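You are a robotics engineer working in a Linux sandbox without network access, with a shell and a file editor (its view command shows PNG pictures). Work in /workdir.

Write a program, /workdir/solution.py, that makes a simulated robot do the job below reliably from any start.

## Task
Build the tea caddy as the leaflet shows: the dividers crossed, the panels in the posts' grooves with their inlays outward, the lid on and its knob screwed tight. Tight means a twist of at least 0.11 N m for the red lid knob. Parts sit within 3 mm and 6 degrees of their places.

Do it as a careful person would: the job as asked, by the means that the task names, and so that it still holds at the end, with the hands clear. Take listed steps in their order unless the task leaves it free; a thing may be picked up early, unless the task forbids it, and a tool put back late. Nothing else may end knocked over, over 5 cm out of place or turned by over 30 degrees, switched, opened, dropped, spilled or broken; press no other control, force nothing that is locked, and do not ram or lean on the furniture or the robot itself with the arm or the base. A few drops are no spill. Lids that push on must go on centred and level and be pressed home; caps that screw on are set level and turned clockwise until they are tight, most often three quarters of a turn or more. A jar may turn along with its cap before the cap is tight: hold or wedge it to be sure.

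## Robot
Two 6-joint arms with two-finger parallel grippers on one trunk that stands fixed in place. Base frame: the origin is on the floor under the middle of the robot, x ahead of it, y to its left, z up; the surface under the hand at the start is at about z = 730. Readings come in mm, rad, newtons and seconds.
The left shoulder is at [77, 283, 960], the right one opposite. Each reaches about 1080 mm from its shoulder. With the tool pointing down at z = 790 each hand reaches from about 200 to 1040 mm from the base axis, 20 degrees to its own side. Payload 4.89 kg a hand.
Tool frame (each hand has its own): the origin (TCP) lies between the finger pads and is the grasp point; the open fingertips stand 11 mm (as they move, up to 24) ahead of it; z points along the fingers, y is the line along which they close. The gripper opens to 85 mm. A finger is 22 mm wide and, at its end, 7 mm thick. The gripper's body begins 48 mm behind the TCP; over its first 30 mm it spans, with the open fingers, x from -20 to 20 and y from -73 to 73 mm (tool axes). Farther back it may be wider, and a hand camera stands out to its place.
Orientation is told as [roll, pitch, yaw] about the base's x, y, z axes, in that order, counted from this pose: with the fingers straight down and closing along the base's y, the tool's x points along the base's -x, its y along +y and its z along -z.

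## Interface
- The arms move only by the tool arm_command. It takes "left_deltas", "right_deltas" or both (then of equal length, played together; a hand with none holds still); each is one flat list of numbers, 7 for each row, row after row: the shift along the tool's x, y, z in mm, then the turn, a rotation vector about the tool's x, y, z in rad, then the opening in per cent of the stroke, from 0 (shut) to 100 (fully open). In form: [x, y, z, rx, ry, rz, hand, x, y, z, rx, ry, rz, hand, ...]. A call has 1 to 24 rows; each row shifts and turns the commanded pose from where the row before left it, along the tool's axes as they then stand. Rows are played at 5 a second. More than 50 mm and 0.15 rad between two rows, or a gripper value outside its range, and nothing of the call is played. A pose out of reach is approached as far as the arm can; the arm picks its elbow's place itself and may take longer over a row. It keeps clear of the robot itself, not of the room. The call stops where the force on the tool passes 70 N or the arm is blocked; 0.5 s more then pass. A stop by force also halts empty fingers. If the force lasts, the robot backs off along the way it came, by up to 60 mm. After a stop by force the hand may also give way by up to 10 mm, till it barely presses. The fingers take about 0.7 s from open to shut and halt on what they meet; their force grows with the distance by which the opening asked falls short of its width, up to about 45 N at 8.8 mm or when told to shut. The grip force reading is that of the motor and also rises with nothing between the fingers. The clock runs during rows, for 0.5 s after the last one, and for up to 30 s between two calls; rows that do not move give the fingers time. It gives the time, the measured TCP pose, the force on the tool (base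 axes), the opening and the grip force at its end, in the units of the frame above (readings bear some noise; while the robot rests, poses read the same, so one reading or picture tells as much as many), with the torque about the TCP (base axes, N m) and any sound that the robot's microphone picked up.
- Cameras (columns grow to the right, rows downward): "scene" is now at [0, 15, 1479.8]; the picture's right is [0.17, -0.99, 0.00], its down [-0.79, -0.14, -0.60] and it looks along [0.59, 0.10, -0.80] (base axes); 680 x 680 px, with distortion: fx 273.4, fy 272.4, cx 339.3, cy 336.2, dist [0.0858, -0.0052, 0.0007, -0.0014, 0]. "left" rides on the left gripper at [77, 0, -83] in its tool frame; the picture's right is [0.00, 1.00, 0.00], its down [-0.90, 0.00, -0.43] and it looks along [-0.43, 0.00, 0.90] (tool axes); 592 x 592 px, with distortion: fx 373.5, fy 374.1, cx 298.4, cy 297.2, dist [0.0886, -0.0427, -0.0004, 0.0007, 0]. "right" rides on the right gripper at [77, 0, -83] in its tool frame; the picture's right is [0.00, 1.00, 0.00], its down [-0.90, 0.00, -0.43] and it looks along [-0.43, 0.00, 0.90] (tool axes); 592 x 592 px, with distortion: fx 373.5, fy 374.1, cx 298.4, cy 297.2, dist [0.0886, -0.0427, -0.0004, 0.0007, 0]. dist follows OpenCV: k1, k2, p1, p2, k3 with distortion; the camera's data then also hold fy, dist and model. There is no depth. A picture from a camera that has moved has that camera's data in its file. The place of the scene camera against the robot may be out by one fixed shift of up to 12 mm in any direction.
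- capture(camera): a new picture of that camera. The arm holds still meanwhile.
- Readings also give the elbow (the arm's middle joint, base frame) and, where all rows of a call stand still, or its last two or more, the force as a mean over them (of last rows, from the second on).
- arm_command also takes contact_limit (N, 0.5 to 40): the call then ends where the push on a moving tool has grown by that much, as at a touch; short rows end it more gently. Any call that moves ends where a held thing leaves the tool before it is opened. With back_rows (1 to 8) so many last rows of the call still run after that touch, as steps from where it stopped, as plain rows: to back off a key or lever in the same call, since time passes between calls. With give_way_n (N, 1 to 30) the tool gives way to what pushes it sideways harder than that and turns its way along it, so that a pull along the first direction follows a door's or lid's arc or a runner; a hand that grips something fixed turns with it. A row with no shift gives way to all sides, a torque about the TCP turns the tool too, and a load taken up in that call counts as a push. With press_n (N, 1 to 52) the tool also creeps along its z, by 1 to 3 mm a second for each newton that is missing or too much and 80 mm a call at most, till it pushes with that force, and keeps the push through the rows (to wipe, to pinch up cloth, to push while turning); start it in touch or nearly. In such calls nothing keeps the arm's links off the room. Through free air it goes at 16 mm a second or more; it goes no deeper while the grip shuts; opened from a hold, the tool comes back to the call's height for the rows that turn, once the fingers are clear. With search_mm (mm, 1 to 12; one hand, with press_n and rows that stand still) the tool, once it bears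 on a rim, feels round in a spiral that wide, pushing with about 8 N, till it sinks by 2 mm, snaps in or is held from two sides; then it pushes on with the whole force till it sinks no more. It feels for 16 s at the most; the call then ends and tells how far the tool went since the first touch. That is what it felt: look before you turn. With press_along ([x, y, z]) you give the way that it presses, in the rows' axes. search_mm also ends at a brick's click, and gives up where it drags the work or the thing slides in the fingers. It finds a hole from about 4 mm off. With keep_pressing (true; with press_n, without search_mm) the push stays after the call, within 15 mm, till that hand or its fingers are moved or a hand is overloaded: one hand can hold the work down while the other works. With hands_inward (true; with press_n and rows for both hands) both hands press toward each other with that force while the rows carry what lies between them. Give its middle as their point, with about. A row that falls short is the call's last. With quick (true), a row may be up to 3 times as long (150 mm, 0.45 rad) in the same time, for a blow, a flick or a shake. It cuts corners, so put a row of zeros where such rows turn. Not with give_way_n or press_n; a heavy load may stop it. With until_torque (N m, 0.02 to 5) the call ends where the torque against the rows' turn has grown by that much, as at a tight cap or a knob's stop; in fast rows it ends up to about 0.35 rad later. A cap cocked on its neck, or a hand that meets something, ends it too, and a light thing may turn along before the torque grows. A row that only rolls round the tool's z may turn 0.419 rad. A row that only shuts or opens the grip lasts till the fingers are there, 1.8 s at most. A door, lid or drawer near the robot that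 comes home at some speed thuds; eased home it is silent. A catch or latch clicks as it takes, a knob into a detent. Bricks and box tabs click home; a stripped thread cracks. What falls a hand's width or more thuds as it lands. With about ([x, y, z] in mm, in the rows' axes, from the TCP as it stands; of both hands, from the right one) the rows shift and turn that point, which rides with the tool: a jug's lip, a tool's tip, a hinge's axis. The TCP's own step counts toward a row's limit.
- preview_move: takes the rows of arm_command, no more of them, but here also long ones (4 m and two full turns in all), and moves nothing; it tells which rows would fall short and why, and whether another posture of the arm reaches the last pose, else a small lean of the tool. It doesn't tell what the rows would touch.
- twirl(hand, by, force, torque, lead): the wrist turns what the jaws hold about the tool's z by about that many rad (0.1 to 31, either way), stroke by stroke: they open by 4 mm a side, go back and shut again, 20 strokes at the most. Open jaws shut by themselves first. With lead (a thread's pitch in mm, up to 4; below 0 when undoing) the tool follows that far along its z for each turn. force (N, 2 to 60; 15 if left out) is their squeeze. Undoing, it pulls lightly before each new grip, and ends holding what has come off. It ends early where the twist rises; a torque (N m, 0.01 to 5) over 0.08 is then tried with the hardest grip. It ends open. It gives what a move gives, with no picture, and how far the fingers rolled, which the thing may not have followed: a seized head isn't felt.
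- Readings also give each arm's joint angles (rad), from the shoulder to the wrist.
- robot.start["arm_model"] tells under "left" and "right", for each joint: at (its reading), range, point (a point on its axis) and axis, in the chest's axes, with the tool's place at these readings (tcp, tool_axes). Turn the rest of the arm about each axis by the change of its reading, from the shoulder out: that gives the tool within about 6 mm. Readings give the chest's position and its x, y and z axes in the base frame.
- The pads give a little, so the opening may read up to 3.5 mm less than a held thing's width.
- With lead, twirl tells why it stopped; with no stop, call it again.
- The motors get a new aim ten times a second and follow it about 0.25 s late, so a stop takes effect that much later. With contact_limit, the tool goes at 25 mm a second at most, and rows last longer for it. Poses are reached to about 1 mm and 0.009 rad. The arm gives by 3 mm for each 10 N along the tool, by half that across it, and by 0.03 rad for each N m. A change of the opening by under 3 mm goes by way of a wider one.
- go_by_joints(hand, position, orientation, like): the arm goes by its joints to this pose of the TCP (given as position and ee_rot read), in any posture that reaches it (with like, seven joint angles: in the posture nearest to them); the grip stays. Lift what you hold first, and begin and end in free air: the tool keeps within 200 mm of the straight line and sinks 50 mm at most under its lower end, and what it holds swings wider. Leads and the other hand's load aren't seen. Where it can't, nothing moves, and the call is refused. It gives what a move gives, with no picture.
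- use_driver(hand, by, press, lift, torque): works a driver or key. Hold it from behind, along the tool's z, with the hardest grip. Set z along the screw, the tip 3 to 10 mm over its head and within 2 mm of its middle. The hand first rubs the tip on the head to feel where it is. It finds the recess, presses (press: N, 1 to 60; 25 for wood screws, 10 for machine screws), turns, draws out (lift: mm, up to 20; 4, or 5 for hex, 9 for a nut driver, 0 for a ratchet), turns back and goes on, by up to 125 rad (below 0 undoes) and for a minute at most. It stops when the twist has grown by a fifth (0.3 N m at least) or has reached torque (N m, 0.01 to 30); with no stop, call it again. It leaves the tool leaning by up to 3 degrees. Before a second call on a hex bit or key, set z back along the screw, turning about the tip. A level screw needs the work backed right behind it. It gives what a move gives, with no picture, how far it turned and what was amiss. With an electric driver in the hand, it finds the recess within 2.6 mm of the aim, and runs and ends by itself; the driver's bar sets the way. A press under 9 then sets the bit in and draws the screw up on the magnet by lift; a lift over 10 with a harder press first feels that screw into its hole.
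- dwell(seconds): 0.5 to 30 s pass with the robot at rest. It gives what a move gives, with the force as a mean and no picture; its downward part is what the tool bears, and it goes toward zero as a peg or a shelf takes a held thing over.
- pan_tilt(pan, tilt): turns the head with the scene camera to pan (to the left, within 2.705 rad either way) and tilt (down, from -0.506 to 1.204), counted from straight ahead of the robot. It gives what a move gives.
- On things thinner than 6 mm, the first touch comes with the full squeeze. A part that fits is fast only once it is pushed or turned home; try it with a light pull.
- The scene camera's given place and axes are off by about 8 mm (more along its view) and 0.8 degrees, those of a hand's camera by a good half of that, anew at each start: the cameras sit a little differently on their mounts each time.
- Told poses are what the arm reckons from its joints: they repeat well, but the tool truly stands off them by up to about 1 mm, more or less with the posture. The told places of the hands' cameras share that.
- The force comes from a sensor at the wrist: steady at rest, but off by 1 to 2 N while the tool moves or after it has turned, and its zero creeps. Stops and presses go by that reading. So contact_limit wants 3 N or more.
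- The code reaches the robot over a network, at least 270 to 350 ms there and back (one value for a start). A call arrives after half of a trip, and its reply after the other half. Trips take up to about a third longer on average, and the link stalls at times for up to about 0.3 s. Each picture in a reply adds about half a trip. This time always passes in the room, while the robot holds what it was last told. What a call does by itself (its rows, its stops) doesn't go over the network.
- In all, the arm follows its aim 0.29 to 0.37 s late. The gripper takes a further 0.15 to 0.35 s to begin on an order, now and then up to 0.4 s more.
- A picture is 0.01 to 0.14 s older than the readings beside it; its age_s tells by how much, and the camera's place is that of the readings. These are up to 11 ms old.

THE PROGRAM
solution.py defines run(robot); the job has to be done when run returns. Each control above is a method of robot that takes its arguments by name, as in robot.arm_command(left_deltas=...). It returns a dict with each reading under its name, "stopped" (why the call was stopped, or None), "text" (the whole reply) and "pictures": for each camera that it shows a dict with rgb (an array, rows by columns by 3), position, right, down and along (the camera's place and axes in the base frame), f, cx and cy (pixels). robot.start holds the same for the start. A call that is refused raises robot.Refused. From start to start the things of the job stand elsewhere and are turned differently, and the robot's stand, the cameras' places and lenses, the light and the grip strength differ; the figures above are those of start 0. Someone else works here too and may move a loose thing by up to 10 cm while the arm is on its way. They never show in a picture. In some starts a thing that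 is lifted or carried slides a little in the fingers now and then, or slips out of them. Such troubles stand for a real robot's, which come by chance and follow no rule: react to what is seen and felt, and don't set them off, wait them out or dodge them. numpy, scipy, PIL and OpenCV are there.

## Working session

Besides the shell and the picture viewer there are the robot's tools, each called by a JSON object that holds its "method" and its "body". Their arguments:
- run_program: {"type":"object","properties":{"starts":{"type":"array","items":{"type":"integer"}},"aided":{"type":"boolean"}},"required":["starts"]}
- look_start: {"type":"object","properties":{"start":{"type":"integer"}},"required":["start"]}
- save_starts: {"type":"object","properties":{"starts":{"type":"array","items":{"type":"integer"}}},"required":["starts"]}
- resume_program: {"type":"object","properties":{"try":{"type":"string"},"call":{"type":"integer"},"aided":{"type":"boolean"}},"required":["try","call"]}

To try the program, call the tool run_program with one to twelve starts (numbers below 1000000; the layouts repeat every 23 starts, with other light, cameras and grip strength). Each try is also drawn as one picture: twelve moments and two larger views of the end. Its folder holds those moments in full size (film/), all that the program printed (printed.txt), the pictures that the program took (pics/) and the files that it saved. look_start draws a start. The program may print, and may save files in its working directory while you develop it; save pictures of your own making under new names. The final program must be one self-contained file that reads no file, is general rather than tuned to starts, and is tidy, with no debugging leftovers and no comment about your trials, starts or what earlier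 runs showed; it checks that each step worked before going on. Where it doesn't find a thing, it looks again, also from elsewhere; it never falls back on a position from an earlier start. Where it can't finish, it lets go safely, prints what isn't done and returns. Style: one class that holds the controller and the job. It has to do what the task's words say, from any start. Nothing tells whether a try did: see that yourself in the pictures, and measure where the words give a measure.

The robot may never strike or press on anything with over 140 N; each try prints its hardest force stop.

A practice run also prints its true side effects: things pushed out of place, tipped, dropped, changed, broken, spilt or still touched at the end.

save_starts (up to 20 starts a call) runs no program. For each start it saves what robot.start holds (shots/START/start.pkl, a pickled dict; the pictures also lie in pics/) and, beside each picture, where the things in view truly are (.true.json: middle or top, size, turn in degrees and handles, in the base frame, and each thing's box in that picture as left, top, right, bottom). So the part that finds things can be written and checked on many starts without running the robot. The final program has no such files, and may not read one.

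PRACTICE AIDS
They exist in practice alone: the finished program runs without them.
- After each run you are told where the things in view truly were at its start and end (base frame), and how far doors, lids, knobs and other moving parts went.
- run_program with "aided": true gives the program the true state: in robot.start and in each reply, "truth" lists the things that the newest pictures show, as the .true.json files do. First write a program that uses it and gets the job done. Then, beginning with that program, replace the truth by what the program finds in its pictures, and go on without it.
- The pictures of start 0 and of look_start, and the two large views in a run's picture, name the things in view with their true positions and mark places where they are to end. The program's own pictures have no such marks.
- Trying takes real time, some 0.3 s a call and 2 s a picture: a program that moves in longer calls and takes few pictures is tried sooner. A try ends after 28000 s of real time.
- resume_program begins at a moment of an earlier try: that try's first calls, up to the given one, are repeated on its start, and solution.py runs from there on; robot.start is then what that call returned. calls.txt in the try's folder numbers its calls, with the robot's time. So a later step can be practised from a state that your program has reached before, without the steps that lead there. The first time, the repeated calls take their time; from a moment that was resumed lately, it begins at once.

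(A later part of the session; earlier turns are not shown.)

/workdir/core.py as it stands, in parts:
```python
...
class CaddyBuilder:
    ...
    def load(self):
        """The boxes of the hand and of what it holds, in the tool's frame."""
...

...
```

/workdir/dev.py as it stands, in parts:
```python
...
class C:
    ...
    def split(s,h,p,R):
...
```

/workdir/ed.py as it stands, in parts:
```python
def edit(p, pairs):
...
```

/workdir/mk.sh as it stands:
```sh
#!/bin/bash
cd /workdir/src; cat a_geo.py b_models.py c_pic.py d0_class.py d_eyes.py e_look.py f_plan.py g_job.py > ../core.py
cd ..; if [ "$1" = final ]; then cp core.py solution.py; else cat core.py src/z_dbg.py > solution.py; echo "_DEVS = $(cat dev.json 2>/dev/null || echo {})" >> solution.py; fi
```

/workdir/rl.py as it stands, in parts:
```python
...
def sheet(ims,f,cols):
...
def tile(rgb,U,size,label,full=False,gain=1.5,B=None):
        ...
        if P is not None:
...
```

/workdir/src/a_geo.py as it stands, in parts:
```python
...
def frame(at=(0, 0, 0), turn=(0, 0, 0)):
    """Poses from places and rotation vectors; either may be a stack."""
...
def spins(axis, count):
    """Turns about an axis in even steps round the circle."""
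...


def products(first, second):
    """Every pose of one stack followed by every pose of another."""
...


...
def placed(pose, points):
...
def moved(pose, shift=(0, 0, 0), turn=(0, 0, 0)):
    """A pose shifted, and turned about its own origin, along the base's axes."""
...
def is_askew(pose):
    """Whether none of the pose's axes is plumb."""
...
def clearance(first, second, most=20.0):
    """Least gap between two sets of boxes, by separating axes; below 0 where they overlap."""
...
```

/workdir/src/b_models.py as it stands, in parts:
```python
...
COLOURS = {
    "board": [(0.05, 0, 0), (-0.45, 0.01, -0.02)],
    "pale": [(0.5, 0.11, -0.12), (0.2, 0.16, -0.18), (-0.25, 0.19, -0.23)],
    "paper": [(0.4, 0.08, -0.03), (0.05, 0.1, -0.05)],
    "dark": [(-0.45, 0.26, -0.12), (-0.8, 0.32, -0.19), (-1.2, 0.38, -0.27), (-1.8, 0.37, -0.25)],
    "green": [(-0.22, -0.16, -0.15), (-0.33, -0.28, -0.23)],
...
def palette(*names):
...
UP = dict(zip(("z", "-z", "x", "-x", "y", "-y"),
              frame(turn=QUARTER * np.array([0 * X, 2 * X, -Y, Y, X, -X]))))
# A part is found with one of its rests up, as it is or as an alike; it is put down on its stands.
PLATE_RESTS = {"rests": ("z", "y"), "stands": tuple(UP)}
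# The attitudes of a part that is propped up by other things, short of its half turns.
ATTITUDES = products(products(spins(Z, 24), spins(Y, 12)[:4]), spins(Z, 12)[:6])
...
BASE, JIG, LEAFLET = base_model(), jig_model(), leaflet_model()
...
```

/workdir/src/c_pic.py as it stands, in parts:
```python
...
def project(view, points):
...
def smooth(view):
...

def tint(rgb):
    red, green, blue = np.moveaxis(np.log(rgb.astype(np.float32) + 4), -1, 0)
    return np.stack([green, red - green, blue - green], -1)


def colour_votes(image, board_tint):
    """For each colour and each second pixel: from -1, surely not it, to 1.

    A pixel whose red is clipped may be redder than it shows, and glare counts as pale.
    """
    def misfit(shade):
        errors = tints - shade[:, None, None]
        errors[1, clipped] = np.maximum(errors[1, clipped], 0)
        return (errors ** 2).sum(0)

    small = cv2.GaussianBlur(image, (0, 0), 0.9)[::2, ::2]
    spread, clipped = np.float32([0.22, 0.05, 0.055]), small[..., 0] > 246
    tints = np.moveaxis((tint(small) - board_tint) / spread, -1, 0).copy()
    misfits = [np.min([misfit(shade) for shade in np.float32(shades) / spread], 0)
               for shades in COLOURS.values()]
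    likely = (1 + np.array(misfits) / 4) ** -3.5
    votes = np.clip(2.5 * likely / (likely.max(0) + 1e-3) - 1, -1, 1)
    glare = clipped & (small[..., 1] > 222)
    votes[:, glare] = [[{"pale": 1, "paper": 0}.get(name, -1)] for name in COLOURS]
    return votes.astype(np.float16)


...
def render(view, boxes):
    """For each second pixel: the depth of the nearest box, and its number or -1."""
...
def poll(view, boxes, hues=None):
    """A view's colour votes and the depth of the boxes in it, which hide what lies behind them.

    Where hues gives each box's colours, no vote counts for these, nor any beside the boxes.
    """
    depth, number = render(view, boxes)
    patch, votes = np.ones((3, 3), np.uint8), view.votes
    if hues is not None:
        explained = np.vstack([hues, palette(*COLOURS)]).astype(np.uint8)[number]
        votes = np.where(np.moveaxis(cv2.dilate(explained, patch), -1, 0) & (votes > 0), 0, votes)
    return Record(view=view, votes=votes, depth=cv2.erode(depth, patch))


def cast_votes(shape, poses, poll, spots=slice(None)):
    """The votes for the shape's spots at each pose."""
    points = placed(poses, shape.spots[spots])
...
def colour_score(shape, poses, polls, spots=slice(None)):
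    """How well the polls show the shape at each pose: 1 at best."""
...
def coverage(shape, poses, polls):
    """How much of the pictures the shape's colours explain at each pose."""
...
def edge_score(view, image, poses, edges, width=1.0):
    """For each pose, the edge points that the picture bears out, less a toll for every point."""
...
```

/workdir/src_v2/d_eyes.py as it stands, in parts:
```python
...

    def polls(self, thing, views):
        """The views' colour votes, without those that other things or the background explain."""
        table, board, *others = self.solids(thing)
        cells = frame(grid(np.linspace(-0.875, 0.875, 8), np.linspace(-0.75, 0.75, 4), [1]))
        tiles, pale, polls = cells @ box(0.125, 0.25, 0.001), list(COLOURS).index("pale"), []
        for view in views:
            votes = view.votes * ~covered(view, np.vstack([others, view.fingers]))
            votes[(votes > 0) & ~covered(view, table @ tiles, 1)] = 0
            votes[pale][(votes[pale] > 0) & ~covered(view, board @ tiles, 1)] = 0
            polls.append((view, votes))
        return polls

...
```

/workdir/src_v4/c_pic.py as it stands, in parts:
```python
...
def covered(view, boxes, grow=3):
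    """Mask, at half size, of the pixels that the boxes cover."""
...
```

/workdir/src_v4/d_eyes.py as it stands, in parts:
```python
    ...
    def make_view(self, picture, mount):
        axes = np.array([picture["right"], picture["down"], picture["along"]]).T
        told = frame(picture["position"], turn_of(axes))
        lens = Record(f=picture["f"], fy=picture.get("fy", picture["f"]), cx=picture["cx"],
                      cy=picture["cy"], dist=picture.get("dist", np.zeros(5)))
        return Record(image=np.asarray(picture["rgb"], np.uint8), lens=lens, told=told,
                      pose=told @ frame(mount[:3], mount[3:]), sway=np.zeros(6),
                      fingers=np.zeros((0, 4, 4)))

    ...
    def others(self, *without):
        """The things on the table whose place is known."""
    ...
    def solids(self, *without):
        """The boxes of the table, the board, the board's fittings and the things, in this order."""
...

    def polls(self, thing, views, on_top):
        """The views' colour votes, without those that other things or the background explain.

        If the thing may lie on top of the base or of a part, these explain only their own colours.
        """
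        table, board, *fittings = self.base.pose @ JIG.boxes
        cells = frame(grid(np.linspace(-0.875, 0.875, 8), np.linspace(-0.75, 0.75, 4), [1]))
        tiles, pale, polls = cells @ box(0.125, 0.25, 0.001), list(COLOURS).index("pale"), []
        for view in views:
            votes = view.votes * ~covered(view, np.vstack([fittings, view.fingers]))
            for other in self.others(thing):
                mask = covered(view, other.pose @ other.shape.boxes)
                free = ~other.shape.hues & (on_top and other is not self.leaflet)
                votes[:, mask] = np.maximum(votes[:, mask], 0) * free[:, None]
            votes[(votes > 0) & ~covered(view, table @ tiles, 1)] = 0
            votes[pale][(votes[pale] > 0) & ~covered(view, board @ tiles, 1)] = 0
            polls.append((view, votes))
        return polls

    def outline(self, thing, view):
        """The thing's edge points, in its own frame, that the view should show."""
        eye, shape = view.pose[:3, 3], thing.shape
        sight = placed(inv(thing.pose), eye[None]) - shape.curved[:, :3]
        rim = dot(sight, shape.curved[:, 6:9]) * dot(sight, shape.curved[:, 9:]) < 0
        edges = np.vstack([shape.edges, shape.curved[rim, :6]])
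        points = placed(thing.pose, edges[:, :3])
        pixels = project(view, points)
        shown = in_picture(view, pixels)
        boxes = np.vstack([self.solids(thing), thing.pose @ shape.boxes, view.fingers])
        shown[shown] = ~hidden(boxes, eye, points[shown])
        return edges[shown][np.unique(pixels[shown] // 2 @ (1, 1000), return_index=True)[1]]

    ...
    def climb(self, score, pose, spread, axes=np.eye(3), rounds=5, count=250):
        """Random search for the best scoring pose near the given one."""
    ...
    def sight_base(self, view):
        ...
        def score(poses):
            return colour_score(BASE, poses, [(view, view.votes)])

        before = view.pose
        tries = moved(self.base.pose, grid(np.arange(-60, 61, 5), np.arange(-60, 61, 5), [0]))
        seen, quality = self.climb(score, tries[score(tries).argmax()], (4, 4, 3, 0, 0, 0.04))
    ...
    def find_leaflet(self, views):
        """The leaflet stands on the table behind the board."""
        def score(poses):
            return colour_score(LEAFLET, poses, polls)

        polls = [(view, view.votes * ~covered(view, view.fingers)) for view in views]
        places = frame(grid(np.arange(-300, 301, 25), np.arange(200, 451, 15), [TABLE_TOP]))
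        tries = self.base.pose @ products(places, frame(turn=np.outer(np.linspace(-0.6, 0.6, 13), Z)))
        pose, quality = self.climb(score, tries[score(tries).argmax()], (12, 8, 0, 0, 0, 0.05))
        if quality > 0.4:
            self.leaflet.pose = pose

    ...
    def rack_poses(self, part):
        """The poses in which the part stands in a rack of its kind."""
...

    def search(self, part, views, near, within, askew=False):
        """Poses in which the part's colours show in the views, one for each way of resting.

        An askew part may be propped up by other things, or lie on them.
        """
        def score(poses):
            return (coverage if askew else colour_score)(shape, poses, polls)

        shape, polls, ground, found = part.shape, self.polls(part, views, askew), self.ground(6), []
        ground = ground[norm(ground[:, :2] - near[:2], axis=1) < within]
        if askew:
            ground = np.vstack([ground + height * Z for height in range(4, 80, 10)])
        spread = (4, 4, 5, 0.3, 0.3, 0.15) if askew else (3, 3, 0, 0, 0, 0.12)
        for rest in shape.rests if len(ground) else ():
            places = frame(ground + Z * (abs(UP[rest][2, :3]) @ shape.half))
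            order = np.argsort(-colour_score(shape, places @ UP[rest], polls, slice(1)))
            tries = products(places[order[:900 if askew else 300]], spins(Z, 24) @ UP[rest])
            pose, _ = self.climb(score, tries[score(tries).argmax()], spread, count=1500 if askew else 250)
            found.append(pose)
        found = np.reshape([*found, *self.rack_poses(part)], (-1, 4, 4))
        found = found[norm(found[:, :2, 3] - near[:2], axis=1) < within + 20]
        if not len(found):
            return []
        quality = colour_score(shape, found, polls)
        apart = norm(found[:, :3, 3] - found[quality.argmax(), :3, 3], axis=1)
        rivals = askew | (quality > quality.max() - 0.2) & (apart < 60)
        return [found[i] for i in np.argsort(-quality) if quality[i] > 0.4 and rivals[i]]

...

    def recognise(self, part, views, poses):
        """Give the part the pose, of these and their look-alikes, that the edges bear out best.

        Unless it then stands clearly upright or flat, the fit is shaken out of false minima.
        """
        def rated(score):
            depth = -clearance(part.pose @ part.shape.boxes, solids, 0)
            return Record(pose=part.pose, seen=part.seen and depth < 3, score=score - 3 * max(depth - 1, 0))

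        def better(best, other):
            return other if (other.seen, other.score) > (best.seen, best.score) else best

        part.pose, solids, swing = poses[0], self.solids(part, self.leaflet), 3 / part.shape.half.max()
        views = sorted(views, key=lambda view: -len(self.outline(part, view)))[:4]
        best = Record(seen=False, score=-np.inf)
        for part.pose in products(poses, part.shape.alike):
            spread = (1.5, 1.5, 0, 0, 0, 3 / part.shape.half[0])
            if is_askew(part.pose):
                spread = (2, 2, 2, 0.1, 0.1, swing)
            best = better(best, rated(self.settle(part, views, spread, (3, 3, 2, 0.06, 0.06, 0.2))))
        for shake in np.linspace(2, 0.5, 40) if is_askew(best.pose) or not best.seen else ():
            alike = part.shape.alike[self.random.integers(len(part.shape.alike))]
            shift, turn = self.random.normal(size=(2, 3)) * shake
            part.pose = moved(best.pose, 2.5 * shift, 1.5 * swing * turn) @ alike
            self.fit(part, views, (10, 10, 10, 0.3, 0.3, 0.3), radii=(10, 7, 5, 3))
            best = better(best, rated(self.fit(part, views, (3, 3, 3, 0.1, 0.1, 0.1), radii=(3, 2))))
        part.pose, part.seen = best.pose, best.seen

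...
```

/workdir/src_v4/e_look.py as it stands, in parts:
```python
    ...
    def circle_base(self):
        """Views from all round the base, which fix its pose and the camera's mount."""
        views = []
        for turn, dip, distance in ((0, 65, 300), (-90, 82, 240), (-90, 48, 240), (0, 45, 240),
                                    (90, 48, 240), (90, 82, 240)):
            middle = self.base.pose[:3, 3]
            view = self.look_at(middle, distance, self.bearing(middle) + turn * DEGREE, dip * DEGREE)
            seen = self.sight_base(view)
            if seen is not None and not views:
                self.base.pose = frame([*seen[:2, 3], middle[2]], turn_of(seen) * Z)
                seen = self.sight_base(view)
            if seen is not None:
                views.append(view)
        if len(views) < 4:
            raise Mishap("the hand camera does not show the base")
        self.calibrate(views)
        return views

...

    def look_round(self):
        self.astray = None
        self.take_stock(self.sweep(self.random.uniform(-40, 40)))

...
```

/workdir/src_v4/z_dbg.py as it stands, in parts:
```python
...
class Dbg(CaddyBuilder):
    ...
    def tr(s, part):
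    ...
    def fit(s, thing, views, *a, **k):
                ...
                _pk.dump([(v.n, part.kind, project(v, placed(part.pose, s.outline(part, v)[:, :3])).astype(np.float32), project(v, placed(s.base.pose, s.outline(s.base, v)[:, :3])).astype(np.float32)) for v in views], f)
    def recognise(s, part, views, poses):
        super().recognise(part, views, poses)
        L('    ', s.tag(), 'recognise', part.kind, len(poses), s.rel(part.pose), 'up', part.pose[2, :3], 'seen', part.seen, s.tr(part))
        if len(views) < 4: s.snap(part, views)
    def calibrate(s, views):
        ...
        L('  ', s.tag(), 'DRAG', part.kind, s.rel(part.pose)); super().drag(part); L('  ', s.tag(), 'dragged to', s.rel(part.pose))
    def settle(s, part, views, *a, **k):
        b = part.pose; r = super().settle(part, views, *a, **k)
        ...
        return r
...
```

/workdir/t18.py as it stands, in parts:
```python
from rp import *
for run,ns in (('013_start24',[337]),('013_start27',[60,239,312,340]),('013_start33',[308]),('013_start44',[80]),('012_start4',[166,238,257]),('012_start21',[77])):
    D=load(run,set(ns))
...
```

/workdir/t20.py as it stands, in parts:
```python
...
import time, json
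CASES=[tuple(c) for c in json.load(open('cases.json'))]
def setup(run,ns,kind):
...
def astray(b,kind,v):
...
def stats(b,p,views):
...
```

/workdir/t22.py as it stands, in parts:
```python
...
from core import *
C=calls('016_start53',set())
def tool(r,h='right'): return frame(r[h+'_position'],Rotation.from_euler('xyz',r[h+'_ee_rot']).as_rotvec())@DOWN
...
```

```bash
cd /workdir; python3 - <<'E'
from ed import edit
edit('d_eyes.py',[('dist=picture.get("dist", np.zeros(5)))','dist=tuple(picture.get("dist", np.zeros(5))))'),
(("    def polls(self","    def outline("),'''    def polls(self, thing, views):
        """The views' colour votes, without those that the other things explain."""
        hues = JIG.hues + [other.shape.hues for other in self.others(thing) for _ in other.shape.boxes]
        return [poll(view, np.vstack([self.solids(thing), view.fingers]),
                     hues + [palette(*COLOURS)] * len(view.fingers)) for view in views]

'''),
("""            return colour_score(BASE, poses, [(view, view.votes)])

        before = view.pose
""","""            return colour_score(BASE, poses, polls)

        before, polls = view.pose, [poll(view, view.fingers)]
"""),
("polls = [(view, view.votes * ~covered(view, view.fingers)) for view in views]","polls = [poll(view, view.fingers) for view in views]"),
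(("    def search(self","    def settle("),'''    def search(self, part, polls, near, within):
        """Poses in which the part's colours show, one for each way of resting on level ground."""
        def score(poses):
            return colour_score(shape, poses, polls)

        shape, ground, found = part.shape, self.ground(6), []
        ground = ground[norm(ground[:, :2] - near[:2], axis=1) < within]
        for rest in shape.rests if len(ground) else ():
            places = frame(ground + Z * (abs(UP[rest][2, :3]) @ shape.half))
            order = np.argsort(-colour_score(shape, places @ UP[rest], polls, slice(1)))
            tries = products(places[order[:300]], spins(Z, 24) @ UP[rest])
            found.append(self.climb(score, tries[score(tries).argmax()], (3, 3, 0, 0, 0, 0.12))[0])
        found = np.reshape([*found, *self.rack_poses(part)], (-1, 4, 4))
        found = found[norm(found[:, :2, 3] - near[:2], axis=1) < within + 20]
        if not len(found):
            return []
        quality = score(found)
        apart = norm(found[:, :3, 3] - found[quality.argmax(), :3, 3], axis=1)
        rivals = (quality > max(quality.max() - 0.2, 0.4)) & (apart < 60)
        return [found[i] for i in np.argsort(-quality) if rivals[i]]

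    def search_askew(self, part, polls, near, within):
        """Poses in which the part's colours show if it leans or lies on other things."""
        def score(poses):
            return coverage(shape, poses, polls)

        shape, ground, found = part.shape, self.ground(6), []
        ground = ground[norm(ground[:, :2] - near[:2], axis=1) < within]
        places = frame(np.vstack([ground + height * Z for height in range(3, 90, 7)]))
        votes = colour_score(shape, places, polls, slice(1))
        places = places[np.argsort(-votes)[:min(np.sum(votes > 0), 1500)]]
        for _ in range(4 * bool(len(places))):
            tries = self.random.choice(places, 25000) @ self.random.choice(ATTITUDES, 25000)
            pose, _ = self.climb(score, tries[score(tries).argmax()], (5, 5, 5, 0.2, 0.2, 0.15), count=1500)
            if colour_score(shape, pose[None], polls)[0] > 0.25:
                found.append(pose)
        return found

'''),
(("    def recognise(self",None),'''    def recognise(self, part, polls, poses):
        """Give the part the pose, of these and their look-alikes, that edges and colours bear out best.

        Unless it then stands clearly upright or flat, the fit is shaken out of false minima.
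        """
        def rated(score):
            depth = -clearance(part.pose @ part.shape.boxes, solids, 0)
            colour = colour_score(part.shape, part.pose[None], polls)[0]
            score += 60 * coverage(part.shape, part.pose[None], polls)[0] - 3 * max(depth - 1, 0)
            return Record(pose=part.pose, seen=part.seen and depth < 3 and colour > 0.1, score=score)

        def better(best, other):
            return other if (other.seen, other.score) > (best.seen, best.score) else best

        part.pose, solids, swing = poses[0], self.solids(part, self.leaflet), 3 / part.shape.half.max()
        polls = sorted(polls, key=lambda poll: -len(self.outline(part, poll.view)))[:4]
        views, best = [poll.view for poll in polls], Record(seen=False, score=-np.inf)
        for part.pose in products(poses, part.shape.alike):
            spread = (1.5, 1.5, 0, 0, 0, 3 / part.shape.half[0])
            if is_askew(part.pose):
                spread = (2, 2, 2, 0.1, 0.1, swing)
            best = better(best, rated(self.settle(part, views, spread, (3, 3, 2, 0.06, 0.06, 0.2))))
        for shake in np.linspace(2, 0.5, 40) if is_askew(best.pose) or not best.seen else ():
            alike = part.shape.alike[self.random.integers(len(part.shape.alike))]
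            shift, turn = self.random.normal(size=(2, 3)) * shake
            part.pose = moved(best.pose, 2.5 * shift, 1.5 * swing * turn) @ alike
            self.fit(part, views, (10, 10, 10, 0.3, 0.3, 0.3), radii=(10, 7, 5, 3))
            best = better(best, rated(self.fit(part, views, (3, 3, 3, 0.1, 0.1, 0.1), radii=(3, 2))))
        part.pose, part.seen = best.pose, best.seen

    def identify(self, part, views, within):
        """Find the part in the views, within a distance from where it was."""
        known, polls = part.pose, self.polls(part, views)
        poses = self.search(part, polls, known[:3, 3], within)
        if part is self.astray:
            poses += self.search_askew(part, polls, known[:3, 3], within)
        self.recognise(part, polls, poses + [known])
'''),
])
edit('e_look.py',[
("""            middle = self.base.pose[:3, 3]
            poses = self.search(part, views, middle, np.inf) or self.search(part, views, middle, 300, True)
            if poses:
                self.recognise(part, views, poses)
""","""            middle, polls = self.base.pose[:3, 3], self.polls(part, views)
            poses = self.search(part, polls, middle, np.inf) or self.search_askew(part, polls, middle, 450)
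            if poses:
                self.recognise(part, polls, poses)
""")])
edit('z_dbg.py',[("""    def recognise(s, part, views, poses):
        super().recognise(part, views, poses)
""","""    def recognise(s, part, polls, poses):
        super().recognise(part, polls, poses); views = [p.view for p in polls]
        V = sorted(views, key=lambda v: -len(s.outline(part, v)))[:4]; n = sum(len(s.outline(part, v)) for v in V); q = sum(edge_score(v, smooth(v), part.pose[None], s.outline(part, v))[0] for v in V) / max(n, 1)
"""),("'seen', part.seen, s.tr(part))\n        if len(views) < 4","'seen', part.seen, 'q %.2f c %.2f' % (q, colour_score(part.shape, part.pose[None], polls)[0]), s.tr(part))\n        if len(views) < 7")])
import json
C=json.load(open('cases.json'))
N=[("013_start27",[361,363],"panel",[553,4,767],120),("013_start27",[365,367],"panel",[553,4,767],250),
("016_start50",[43,45],"divider",[855,354,759],120),("016_start50",[47,49],"divider",[855,354,759],250),
("016_start50",[318,320],"panel",[804,242,791],120),("016_start50",[462,464],"lid",[698,58,788],250),("016_start50",[466,468],"lid",[698,58,788],120),
("016_start50",[525,527],"knob",[608,64,754],120),("016_start51",[81,83],"divider",[562,-107,756],120),("016_start51",[346,348],"post",[780,108,762],120),
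("016_start51",[583,585],"knob",[707,169,835],120),("016_start53",[364,366],"panel",[774,-206,739],120),("016_start53",[461,463],"panel",[898,-536,743],120),
("016_start53",[488,490],"panel",[872,-325,803],250),("016_start53",[496,498],"panel",[896,-332,793],120),("016_start53",[617,619],"knob",[706,-5,15],250),
("016_start55",[47,49],"divider",[896,420,764],250),("016_start55",[55,57],"divider",[896,420,764],120),("016_start57",[80,82],"divider",[892,-367,757],120),
("016_start57",[80,82,84,86],"divider",[892,-367,757],250),("016_start58",[43,45],"divider",[820,283,772],120),("016_start58",[43,45,47,49],"divider",[820,283,772],120),("016_start58",[596,599],"knob",[511,69,754],250)]
json.dump(C+N,open('cases.json','w'))
E
./mk.sh; export OMP_NUM_THREADS=1; (python3 t20.py 1 $(seq 0 14) > /tmp/a.txt 2>&1; cp m1.png m2.png) & sleep 1; python3 t20.py 1 $(seq 15 29) > /tmp/b.txt 2>&1; wait; cat /tmp/a.txt /tmp/b.txt
```

```text
0 5_55 [282, 284] panel guess off 31: 0.7 n261 q0.45 c0.69 v0.69 2.6s
1 5_55 [286, 288] panel guess off 31: 0.8 n257 q0.46 c0.68 v0.64 2.6s
2 5_55 [290, 292] panel guess off 6: 0.9 n257 q0.46 c0.73 v0.81 2.5s
3 5_55 [419, 421] panel guess off 56: 1.2 n264 q0.43 c0.58 v0.35 2.4s
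4 5_55 [423, 425] panel guess off 56: 15.1 n255 q0.30 c0.28 v0.17 2.3s
5 4_55 [337, 339] panel guess off 24: 0.7 n385 q0.45 c0.82 v1.13 2.4s
6 2_15 [244, 246] divider guess off 94: 0.9 n434 q0.44 c0.78 v1.18 3.2s
7 3_27 [361, 363] panel guess off 467: !482.8 n261 q-0.16 c-0.69 v-0.39 1.4s
8 3_27 [365, 367] panel guess off 467: !454.2 n308 q-0.06 c-0.74 v-0.47 1.9s
9 6_50 [43, 45] divider guess off 201: !200.2 n326 q0.09 c-0.68 v-0.20 2.2s
10 6_50 [47, 49] divider guess off 201: 0.6 n224 q0.37 c0.34 v0.21 1.2s
11 6_50 [318, 320] panel guess off 93: 0.7 n247 q0.37 c0.74 v0.40 2.2s
12 6_50 [462, 464] lid guess off 143: 0.7 n777 q0.40 c0.62 v0.71 3.5s
13 6_50 [466, 468] lid guess off 45: 0.7 n768 q0.37 c0.70 v0.69 3.7s
14 6_50 [525, 527] knob guess off 185: 35.5 n67 q0.41 c0.62 v0.36 1.2s
15 6_51 [81, 83] divider guess off 104: 0.9 n370 q0.44 c0.48 v0.33 3.1s
16 6_51 [346, 348] post guess off 42: 1.0 n483 q0.42 c0.64 v0.50 5.6s
17 6_51 [583, 585] knob guess off 40: 1.4 n269 q0.43 c0.83 v1.14 0.7s
18 6_53 [364, 366] panel guess off 94: 53.7 n264 q0.10 c0.11 v0.08 2.3s
19 6_53 [461, 463] panel guess off 85: 1.8 n255 q0.38 c0.62 v0.42 2.4s
20 6_53 [488, 490] panel guess off 37: 0.9 n287 q0.40 c0.62 v0.35 2.4s
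21 6_53 [496, 498] panel guess off 21: !3.3 n299 q0.10 c0.24 v0.19 2.3s
22 6_53 [617, 619] knob guess off 330: 850.3 n37 q0.29 c0.11 v0.04 1.5s
23 6_55 [47, 49] divider guess off 278: 6.2 n118 q0.33 c0.33 v0.05 2.0s
24 6_55 [55, 57] divider guess off 5: 23.9 n332 q0.18 c0.76 v0.50 2.9s
25 6_57 [80, 82] divider guess off 225: 110.1 n84 q0.16 c0.20 v0.04 1.7s
26 6_57 [80, 82, 84, 86] divider guess off 225: 32.6 n249 q0.24 c0.28 v0.27 4.1s
27 6_58 [43, 45] divider guess off 121: 0.9 n336 q0.41 c0.12 v0.14 2.2s
28 6_58 [43, 45, 47, 49] divider guess off 75: 1.0 n736 q0.42 c0.42 v0.47 5.6s
29 6_58 [596, 599] knob guess off 260: !298.1 n51 q0.24 c-0.45 v-0.19 1.4s
```

```bash
cd /workdir; export OMP_NUM_THREADS=1; python3 t20.py 3 4 18 21 22 24 26 29 7 14
```

```text
4 5_55 [423, 425] panel guess off 56: 15.1 0.2 0.2 n254 q0.45 c0.58 v0.35 2.4s
7 3_27 [361, 363] panel guess off 467: !482.8 !464.2 !459.0 n319 q-0.10 c-0.77 v-0.63 1.4s
14 6_50 [525, 527] knob guess off 185: 35.5 2.4 37.0 n64 q0.41 c0.62 v0.35 1.2s
18 6_53 [364, 366] panel guess off 94: 53.7 !38.0 !73.2 n178 q0.03 c0.22 v0.06 2.0s
21 6_53 [496, 498] panel guess off 21: !3.3 !5.6 !21.3 n278 q-0.03 c0.59 v0.35 2.2s
22 6_53 [617, 619] knob guess off 330: 850.3 !847.9 !850.7 n28 q0.39 c-0.14 v-0.03 1.4s
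24 6_55 [55, 57] divider guess off 5: 23.9 0.7 15.2 n432 q0.18 c0.65 v0.43 2.8s
26 6_57 [80, 82, 84, 86] divider guess off 225: 32.6 !73.0 !70.2 n299 q0.17 c-0.07 v-0.05 4.1s
29 6_58 [596, 599] knob guess off 260: !298.1 !264.6 !243.4 n52 q0.37 c-0.50 v-0.21 1.4s
```

View /workdir/m1.png

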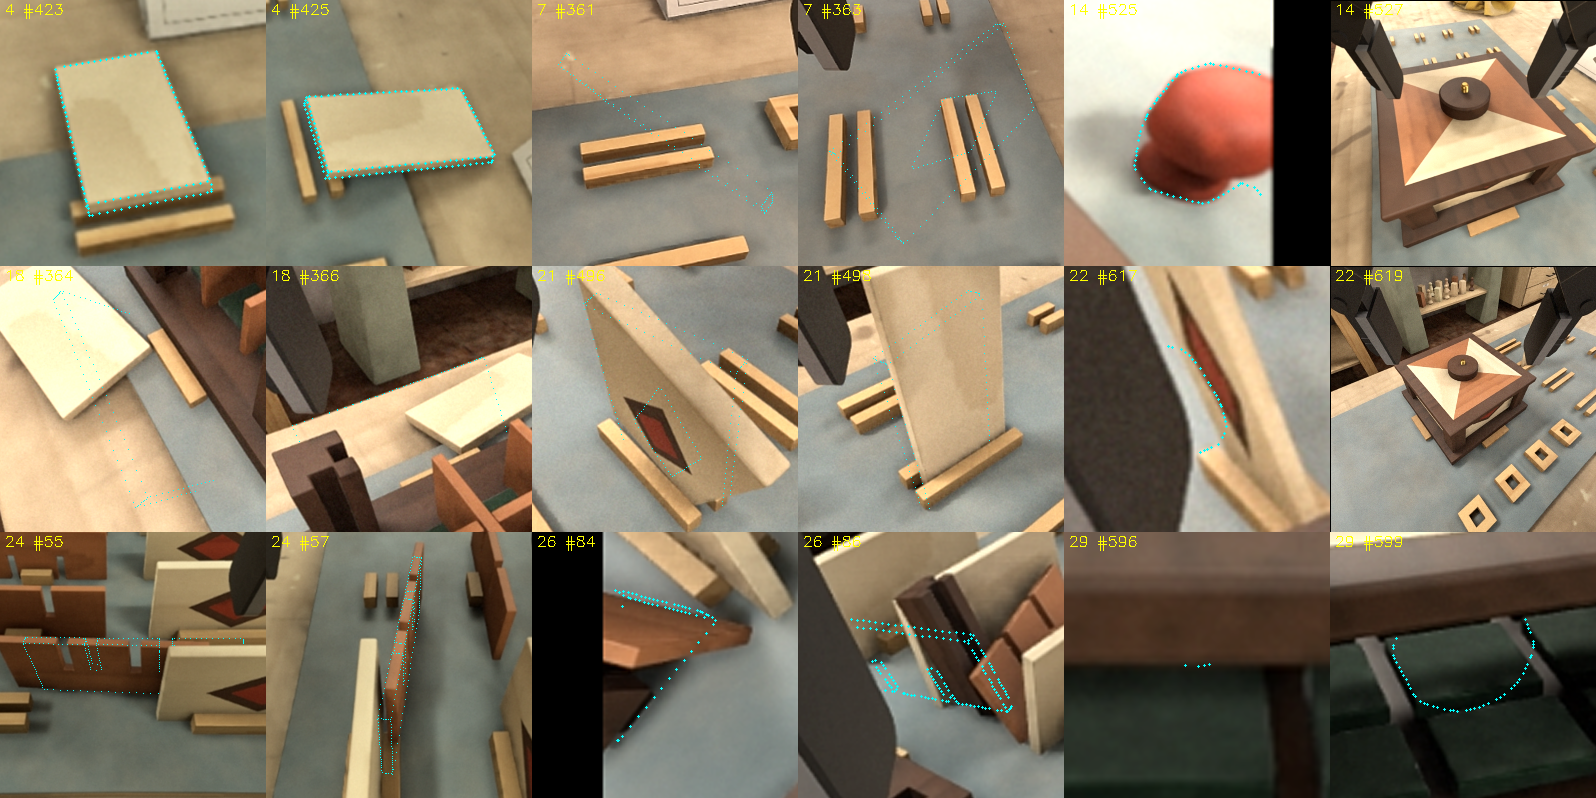

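```bash
cd /workdir; export OMP_NUM_THREADS=1; grep -h " track " runs/01[3-6]_*/log.txt | awk '{for(i=1;i<=NF;i++){if($i=="track")k=$(i+1); if($i=="q")print k,$(i+1)}}' | python3 -c "
import sys,numpy as np,collections
D=collections.defaultdict(list)
for l in sys.stdin: k,q=l.split(); D[k].append(float(q))
for k,v in D.items(): print(k,len(v),np.percentile(v,[0,1,5,50,100]))"
cat > t24.py <<'E'
from t20 import *
ims=[]
for run,n in (("015_start55",423),("015_start55",425),("016_start53",364),("016_start53",366),("016_start53",461),("016_start53",463),("016_start51",85),("016_start50",49),("016_start57",104)):
    b,(v,),_=setup(run,[n],'panel')
    for p in b.parts:
        if p.kind=='panel' and not p.step: p.pose=None
    d,num=render(v,np.vstack([b.solids(),v.fingers]))
    T=tint(cv2.GaussianBlur(v.image,(0,0),.9)[::2,::2]); m=num==0; med=np.median(T[m],0); D=T-med
    print(run,n,'table',med-b.board_tint,'mad',np.percentile(abs(D[m]),70,axis=0))
    ims+=[v.image[::-2,::-2]]+[cv2.cvtColor(np.clip(128+s*D[::-1,::-1,k],0,255).astype(np.uint8),cv2.COLOR_GRAY2RGB) for k,s in((0,300),(1,-1200))]
sheet([cv2.resize(i,(260,260)) for i in ims],'m1.png',6)
E
python3 t24.py
```

```text
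divider 537 [0.05  0.08  0.358 0.43  0.51 ]
post 376 [0.28 0.3  0.34 0.43 0.53]
panel 400 [0.32   0.3899 0.42   0.47   0.58  ]
lid 173 [0.    0.31  0.336 0.41  0.48 ]
knob 89 [0.31  0.31  0.324 0.39  0.5  ]
015_start55 423 table [ 0.12  0.19 -0.19] mad [0.1  0.01 0.02]
015_start55 425 table [ 0.13  0.18 -0.18] mad [0.16 0.02 0.03]
016_start53 364 table [ 0.21  0.15 -0.18] mad [0.13 0.02 0.03]
016_start53 366 table [ 0.26  0.16 -0.18] mad [0.11 0.02 0.02]
016_start53 461 table [ 0.03  0.17 -0.17] mad [0.17 0.02 0.04]
016_start53 463 table [ 0.15  0.16 -0.16] mad [0.13 0.02 0.02]
016_start51 85 table [ 0.21  0.17 -0.17] mad [0.13 0.02 0.03]
016_start50 49 table [ 0.08  0.17 -0.19] mad [0.23 0.03 0.05]
016_start57 104 table [ 0.03  0.19 -0.19] mad [0.17 0.02 0.02]
```

View /workdir/m1.png

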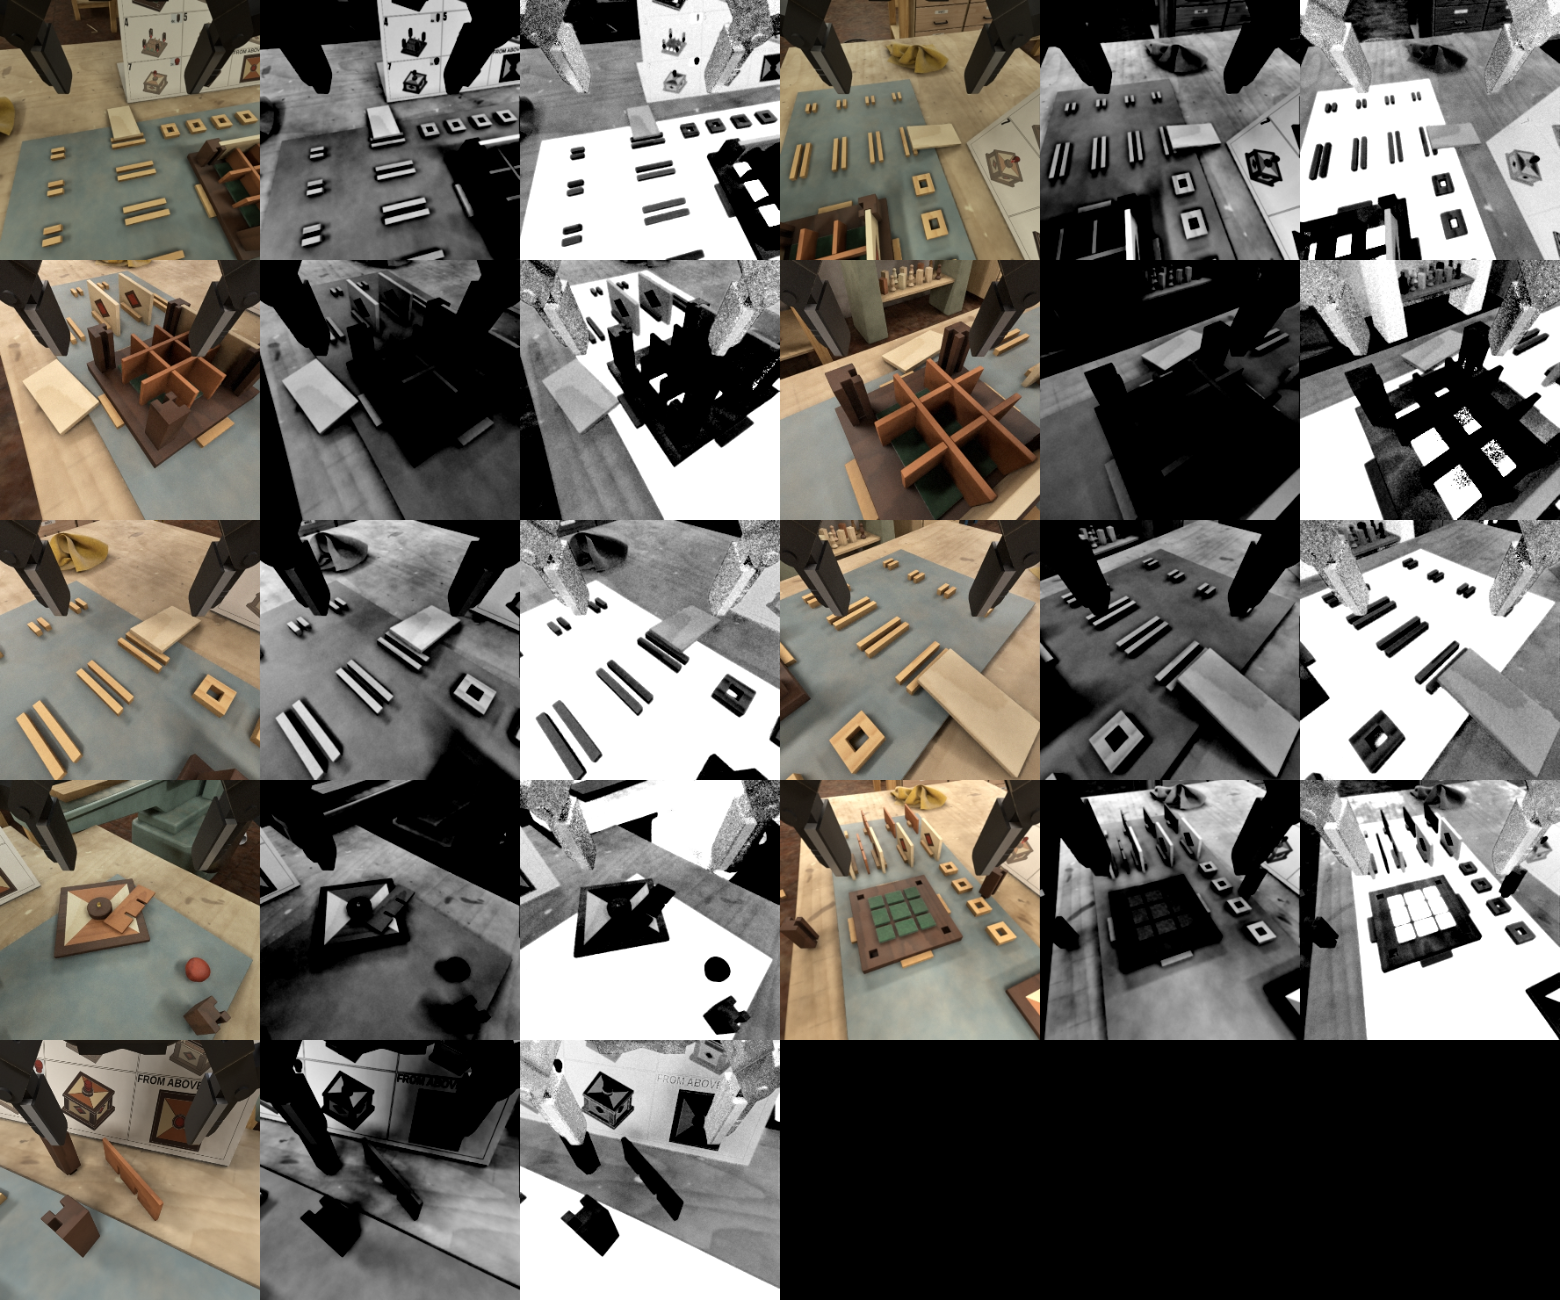

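```bash
cd /workdir; python3 - <<'E'
from ed import edit
edit('b_models.py',[('PLATE_RESTS = {"rests": ("z", "y"),','PLATE_RESTS = {"rests": ("z", "y", "x"),')])
edit('c_pic.py',[
("""    Where hues gives each box's colours, no vote counts for these, nor any beside the boxes.
    \"\"\"
""","""    Where hues gives each box's colours, no vote counts for these, nor any beside the boxes.
    The first box is then the pale table, on which only what is paler still counts a little.
    \"\"\"
"""),
("""-1, 0) & (votes > 0), 0, votes)
""","""-1, 0) & (votes > 0), 0, votes)
        if (table := number == 0).any():
            tints, pale = tint(shrunk(view.image)[table]), list(COLOURS).index("pale")
            paler = np.clip((tints - np.median(tints, 0)) @ (2, -10, 0) - 0.25, 0, 0.5)
            votes[pale, table] = np.minimum(view.votes[pale, table], paler)
"""),
("""def tint(rgb):""","""def shrunk(image):
    return cv2.GaussianBlur(image, (0, 0), 0.9)[::2, ::2]


def tint(rgb):"""),
("    small = cv2.GaussianBlur(image, (0, 0), 0.9)[::2, ::2]\n","    small = shrunk(image)\n"),
])
edit('d_eyes.py',[
("""    def search(self, part, polls, near, within):
        \"\"\"Poses in which""","""    def search_racks(self, part, polls, near, within):
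        \"\"\"The pose in a rack at which the part's colours show best, if any.\"\"\"
        poses = [pose for pose in self.rack_poses(part) if norm(pose[:2, 3] - near[:2]) < within]
        quality = colour_score(part.shape, np.reshape(poses, (-1, 4, 4)), polls)
        return [poses[i] for i in np.argsort(-quality)[:1] if quality[i] > 0.4]

    def search_ground(self, part, polls, near, within):
        \"\"\"Poses in which"""),
("""        for rest in shape.rests if len(ground) else ():
""","""        if not len(ground):
            return []
        for rest in shape.rests:
"""),
("""        found = np.reshape([*found, *self.rack_poses(part)], (-1, 4, 4))
        found = found[norm(found[:, :2, 3] - near[:2], axis=1) < within + 20]
        if not len(found):
            return []
        quality""","""        found = np.array(found)
        quality"""),
("""            best = better(best, rated(self.fit(part, views, (3, 3, 3, 0.1, 0.1, 0.1), radii=(3, 2))))
""","""            score = self.settle(part, views, lengthwise, (3, 3, 3, 0.1, 0.1, 0.1), part.pose[:3, :3], 20)
            best = better(best, rated(score))
"""),
("""        part.pose, solids, swing = poses[0], self.solids(part, self.leaflet), 3 / part.shape.half.max()
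""","""        part.pose, solids, half = poses[0], self.solids(part, self.leaflet), part.shape.half
        swing, lengthwise = 3 / half.max(), (*0.3 * half * (half == half.max()), 0, 0, 0)
"""),
("3 / part.shape.half[0])\n            if is_askew","3 / half[0])\n            if is_askew"),
("""        poses = self.search(part, polls, known[:3, 3], within)
        if part is self.astray:
            poses += self.search_askew(part, polls, known[:3, 3], within)
""","""        searches = [self.search_racks, self.search_ground] + [self.search_askew] * (part is self.astray)
        poses = [pose for search in searches for pose in search(part, polls, known[:3, 3], within)]
"""),
])
edit('e_look.py',[
(("            middle, polls = self.base","    def look_round("),'''            polls = self.polls(part, views)
            for search in (self.search_racks, self.search_ground, self.search_askew):
                if poses := search(part, polls, self.base.pose[:3, 3], 800):
                    self.recognise(part, polls, poses)
                    part.sure = search == self.search_racks
                    if part.seen:
                        break
                    part.pose = None

''')])
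E
./mk.sh; export OMP_NUM_THREADS=1; (python3 t20.py 3 $(seq 0 14) > /tmp/a.txt 2>&1; cp m1.png m2.png) & sleep 1; python3 t20.py 3 $(seq 15 29) > /tmp/b.txt 2>&1; wait; cat /tmp/a.txt /tmp/b.txt
```

```text
0 5_55 [282, 284] panel guess off 31: 0.7 0.7 0.7 n261 q0.45 c0.74 v0.91 3.5s
1 5_55 [286, 288] panel guess off 31: 0.9 0.8 0.8 n257 q0.46 c0.70 v0.73 3.2s
2 5_55 [290, 292] panel guess off 6: 0.9 0.9 0.9 n256 q0.46 c0.75 v0.94 3.2s
3 5_55 [419, 421] panel guess off 56: 1.2 1.2 1.2 n265 q0.43 c0.71 v0.62 3.4s
4 5_55 [423, 425] panel guess off 56: 0.2 0.2 0.2 n254 q0.45 c0.72 v0.65 3.3s
5 4_55 [337, 339] panel guess off 24: 0.7 0.7 0.7 n382 q0.45 c0.82 v1.13 3.5s
6 2_15 [244, 246] divider guess off 94: 0.9 0.9 0.8 n432 q0.44 c0.78 v1.18 4.1s
7 3_27 [361, 363] panel guess off 467: !467.1 !470.6 !462.0 n254 q-0.10 c-0.68 v-0.39 2.5s
8 3_27 [365, 367] panel guess off 467: 697.9 697.6 701.9 n104 q0.27 c0.46 v0.29 2.0s
9 6_50 [43, 45] divider guess off 201: !194.9 !214.7 !203.4 n244 q0.21 c-0.50 v-0.09 2.9s
10 6_50 [47, 49] divider guess off 201: 0.7 1.2 0.6 n226 q0.37 c0.29 v0.21 1.2s
11 6_50 [318, 320] panel guess off 93: 0.8 0.8 !18.3 n175 q0.05 c0.33 v0.20 2.6s
12 6_50 [462, 464] lid guess off 143: 0.7 0.7 0.7 n777 q0.40 c0.62 v0.71 4.2s
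13 6_50 [466, 468] lid guess off 45: 0.7 0.7 0.7 n768 q0.37 c0.71 v0.71 4.3s
14 6_50 [525, 527] knob guess off 185: 3.0 1.6 1.5 n67 q0.42 c0.68 v0.50 1.4s
15 6_51 [81, 83] divider guess off 104: 0.9 0.9 1.2 n397 q0.44 c0.48 v0.33 4.0s
16 6_51 [346, 348] post guess off 42: 1.0 1.0 1.0 n483 q0.42 c0.64 v0.50 6.5s
17 6_51 [583, 585] knob guess off 40: 1.4 1.4 1.4 n264 q0.43 c0.83 v1.13 1.3s
18 6_53 [364, 366] panel guess off 94: 1.5 1.5 1.5 n216 q0.42 c0.70 v0.56 3.1s
19 6_53 [461, 463] panel guess off 85: 1.9 1.9 1.9 n253 q0.38 c0.69 v0.58 3.2s
20 6_53 [488, 490] panel guess off 37: 0.9 0.9 0.9 n290 q0.40 c0.63 v0.37 3.0s
21 6_53 [496, 498] panel guess off 21: 2.6 !18.6 !3.0 n312 q0.08 c0.50 v0.30 3.0s
22 6_53 [617, 619] knob guess off 330: 855.5 856.3 852.4 n38 q0.33 c0.25 v0.06 1.9s
23 6_55 [47, 49] divider guess off 278: 10.4 17.6 16.5 n112 q0.34 c0.60 v0.09 2.4s
24 6_55 [55, 57] divider guess off 5: 0.7 0.7 0.7 n448 q0.39 c0.79 v0.52 4.0s
25 6_57 [80, 82] divider guess off 225: !174.0 117.9 !176.7 n229 q0.17 c-0.80 v-0.40 2.8s
26 6_57 [80, 82, 84, 86] divider guess off 225: !22.8 !18.4 42.7 n333 q0.19 c0.11 v0.13 5.0s
27 6_58 [43, 45] divider guess off 121: 0.9 0.9 0.9 n337 q0.42 c0.10 v0.14 2.8s
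28 6_58 [43, 45, 47, 49] divider guess off 75: 0.9 0.9 1.0 n743 q0.42 c0.41 v0.46 6.7s
29 6_58 [596, 599] knob guess off 260: !244.4 !296.8 !240.5 n72 q0.35 c-0.60 v-0.29 1.7s
```

```bash
cd /workdir; export OMP_NUM_THREADS=1; cat > t25.py <<'E'
from t20 import *
ims=[]
for i,seed in((21,0),(21,2),(11,2),(8,0)):
    run,ns,kind,at,within=CASES[i]; b,views,truth=setup(run,ns,kind); p=astray(b,kind,views[-1]); b.astray=p; b.random=np.random.default_rng(seed)
    o=b.recognise
    def rec(part,polls,poses):
        for P in poses: print('  cand',(P[:3,3]-at).round(),P[2,:3],'%.2f'%coverage(part.shape,P[None],polls)[0])
        o(part,polls,poses)
    b.recognise=rec; b.identify(p,views,within); print(i,p.pose[:3,3]-at,p.pose[2,:3],stats(b,p,views),clearance(p.pose@p.shape.boxes,b.solids(p)))
    for v in views: ims.append(tile(v.image,project(v,placed(p.pose,b.outline(p,v)[:,:3])),400,'%d #%d'%(i,v.n),gain=1.0))
sheet(ims,'m1.png',4)
E
python3 t25.py
```

```text
  cand [-3. -2.  2.] [1. 0. 0.] 0.32
  cand [ -3.  -4. -24.] [-1.   -0.01 -0.04] 0.51
  cand [ -8.   2. -40.] [-0.97  0.24 -0.09] 0.42
  cand [  1. -10. -28.] [-1.   -0.01  0.09] 0.46
  cand [  1.  -9. -25.] [-0.99  0.    0.16] 0.46
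  cand [  0. -21. -37.] [ 1. -0. -0.] 0.21
21 [1.76 1.42 1.36] [-0.98  0.18  0.01] n320 q0.10 c0.33 v0.25 -2.209925588297958
  cand [-4. -2.  2.] [1. 0. 0.] 0.30
  cand [ -1.  -7. -23.] [-0.99  0.06  0.1 ] 0.53
  cand [  4. -11. -28.] [-0.99 -0.01  0.13] 0.46
  cand [ -3.  -5. -24.] [-1.    0.02  0.04] 0.51
  cand [ -6. -10. -39.] [-0.99  0.06 -0.11] 0.41
  cand [  0. -21. -37.] [ 1. -0. -0.] 0.21
21 [-1.56 -1.46  2.08] [-0.99  0.1  -0.02] n312 q0.08 c0.50 v0.30 -1.1204123691350052
  cand [-0.  6. -8.] [0. 0. 1.] 0.26
  cand [ 10. -10. -32.] [ 0.4   0.91 -0.1 ] 0.49
  cand [ 2. 17. 10.] [0.03 0.16 0.99] 0.44
  cand [-0. 14. 15.] [ 0.13 -0.    0.99] 0.38
  cand [-22. -90. -36.] [ 0. -0.  1.] -0.09
11 [-2.22 16.97  6.48] [-0.19  0.19  0.96] n175 q0.05 c0.33 v0.20 -0.8984571983883107
  cand [532. 436.  19.] [1. 0. 0.] 0.05
  cand [537. 433.  -8.] [0. 0. 1.] 0.18
  cand [533. 414.  34.] [0.1  0.4  0.91] 0.36
  cand [543. 432.  24.] [-0.29  0.24  0.93] 0.37
  cand [554. 443.  17.] [-0.26  0.3   0.92] 0.39
  cand [545. 429.  27.] [0.08 0.49 0.87] 0.37
  cand [412. 220. -11.] [-0.  0.  1.] -0.32
8 [544.25 435.77  29.87] [-0.08  0.31  0.95] n102 q0.22 c0.46 v0.28 20.0
```

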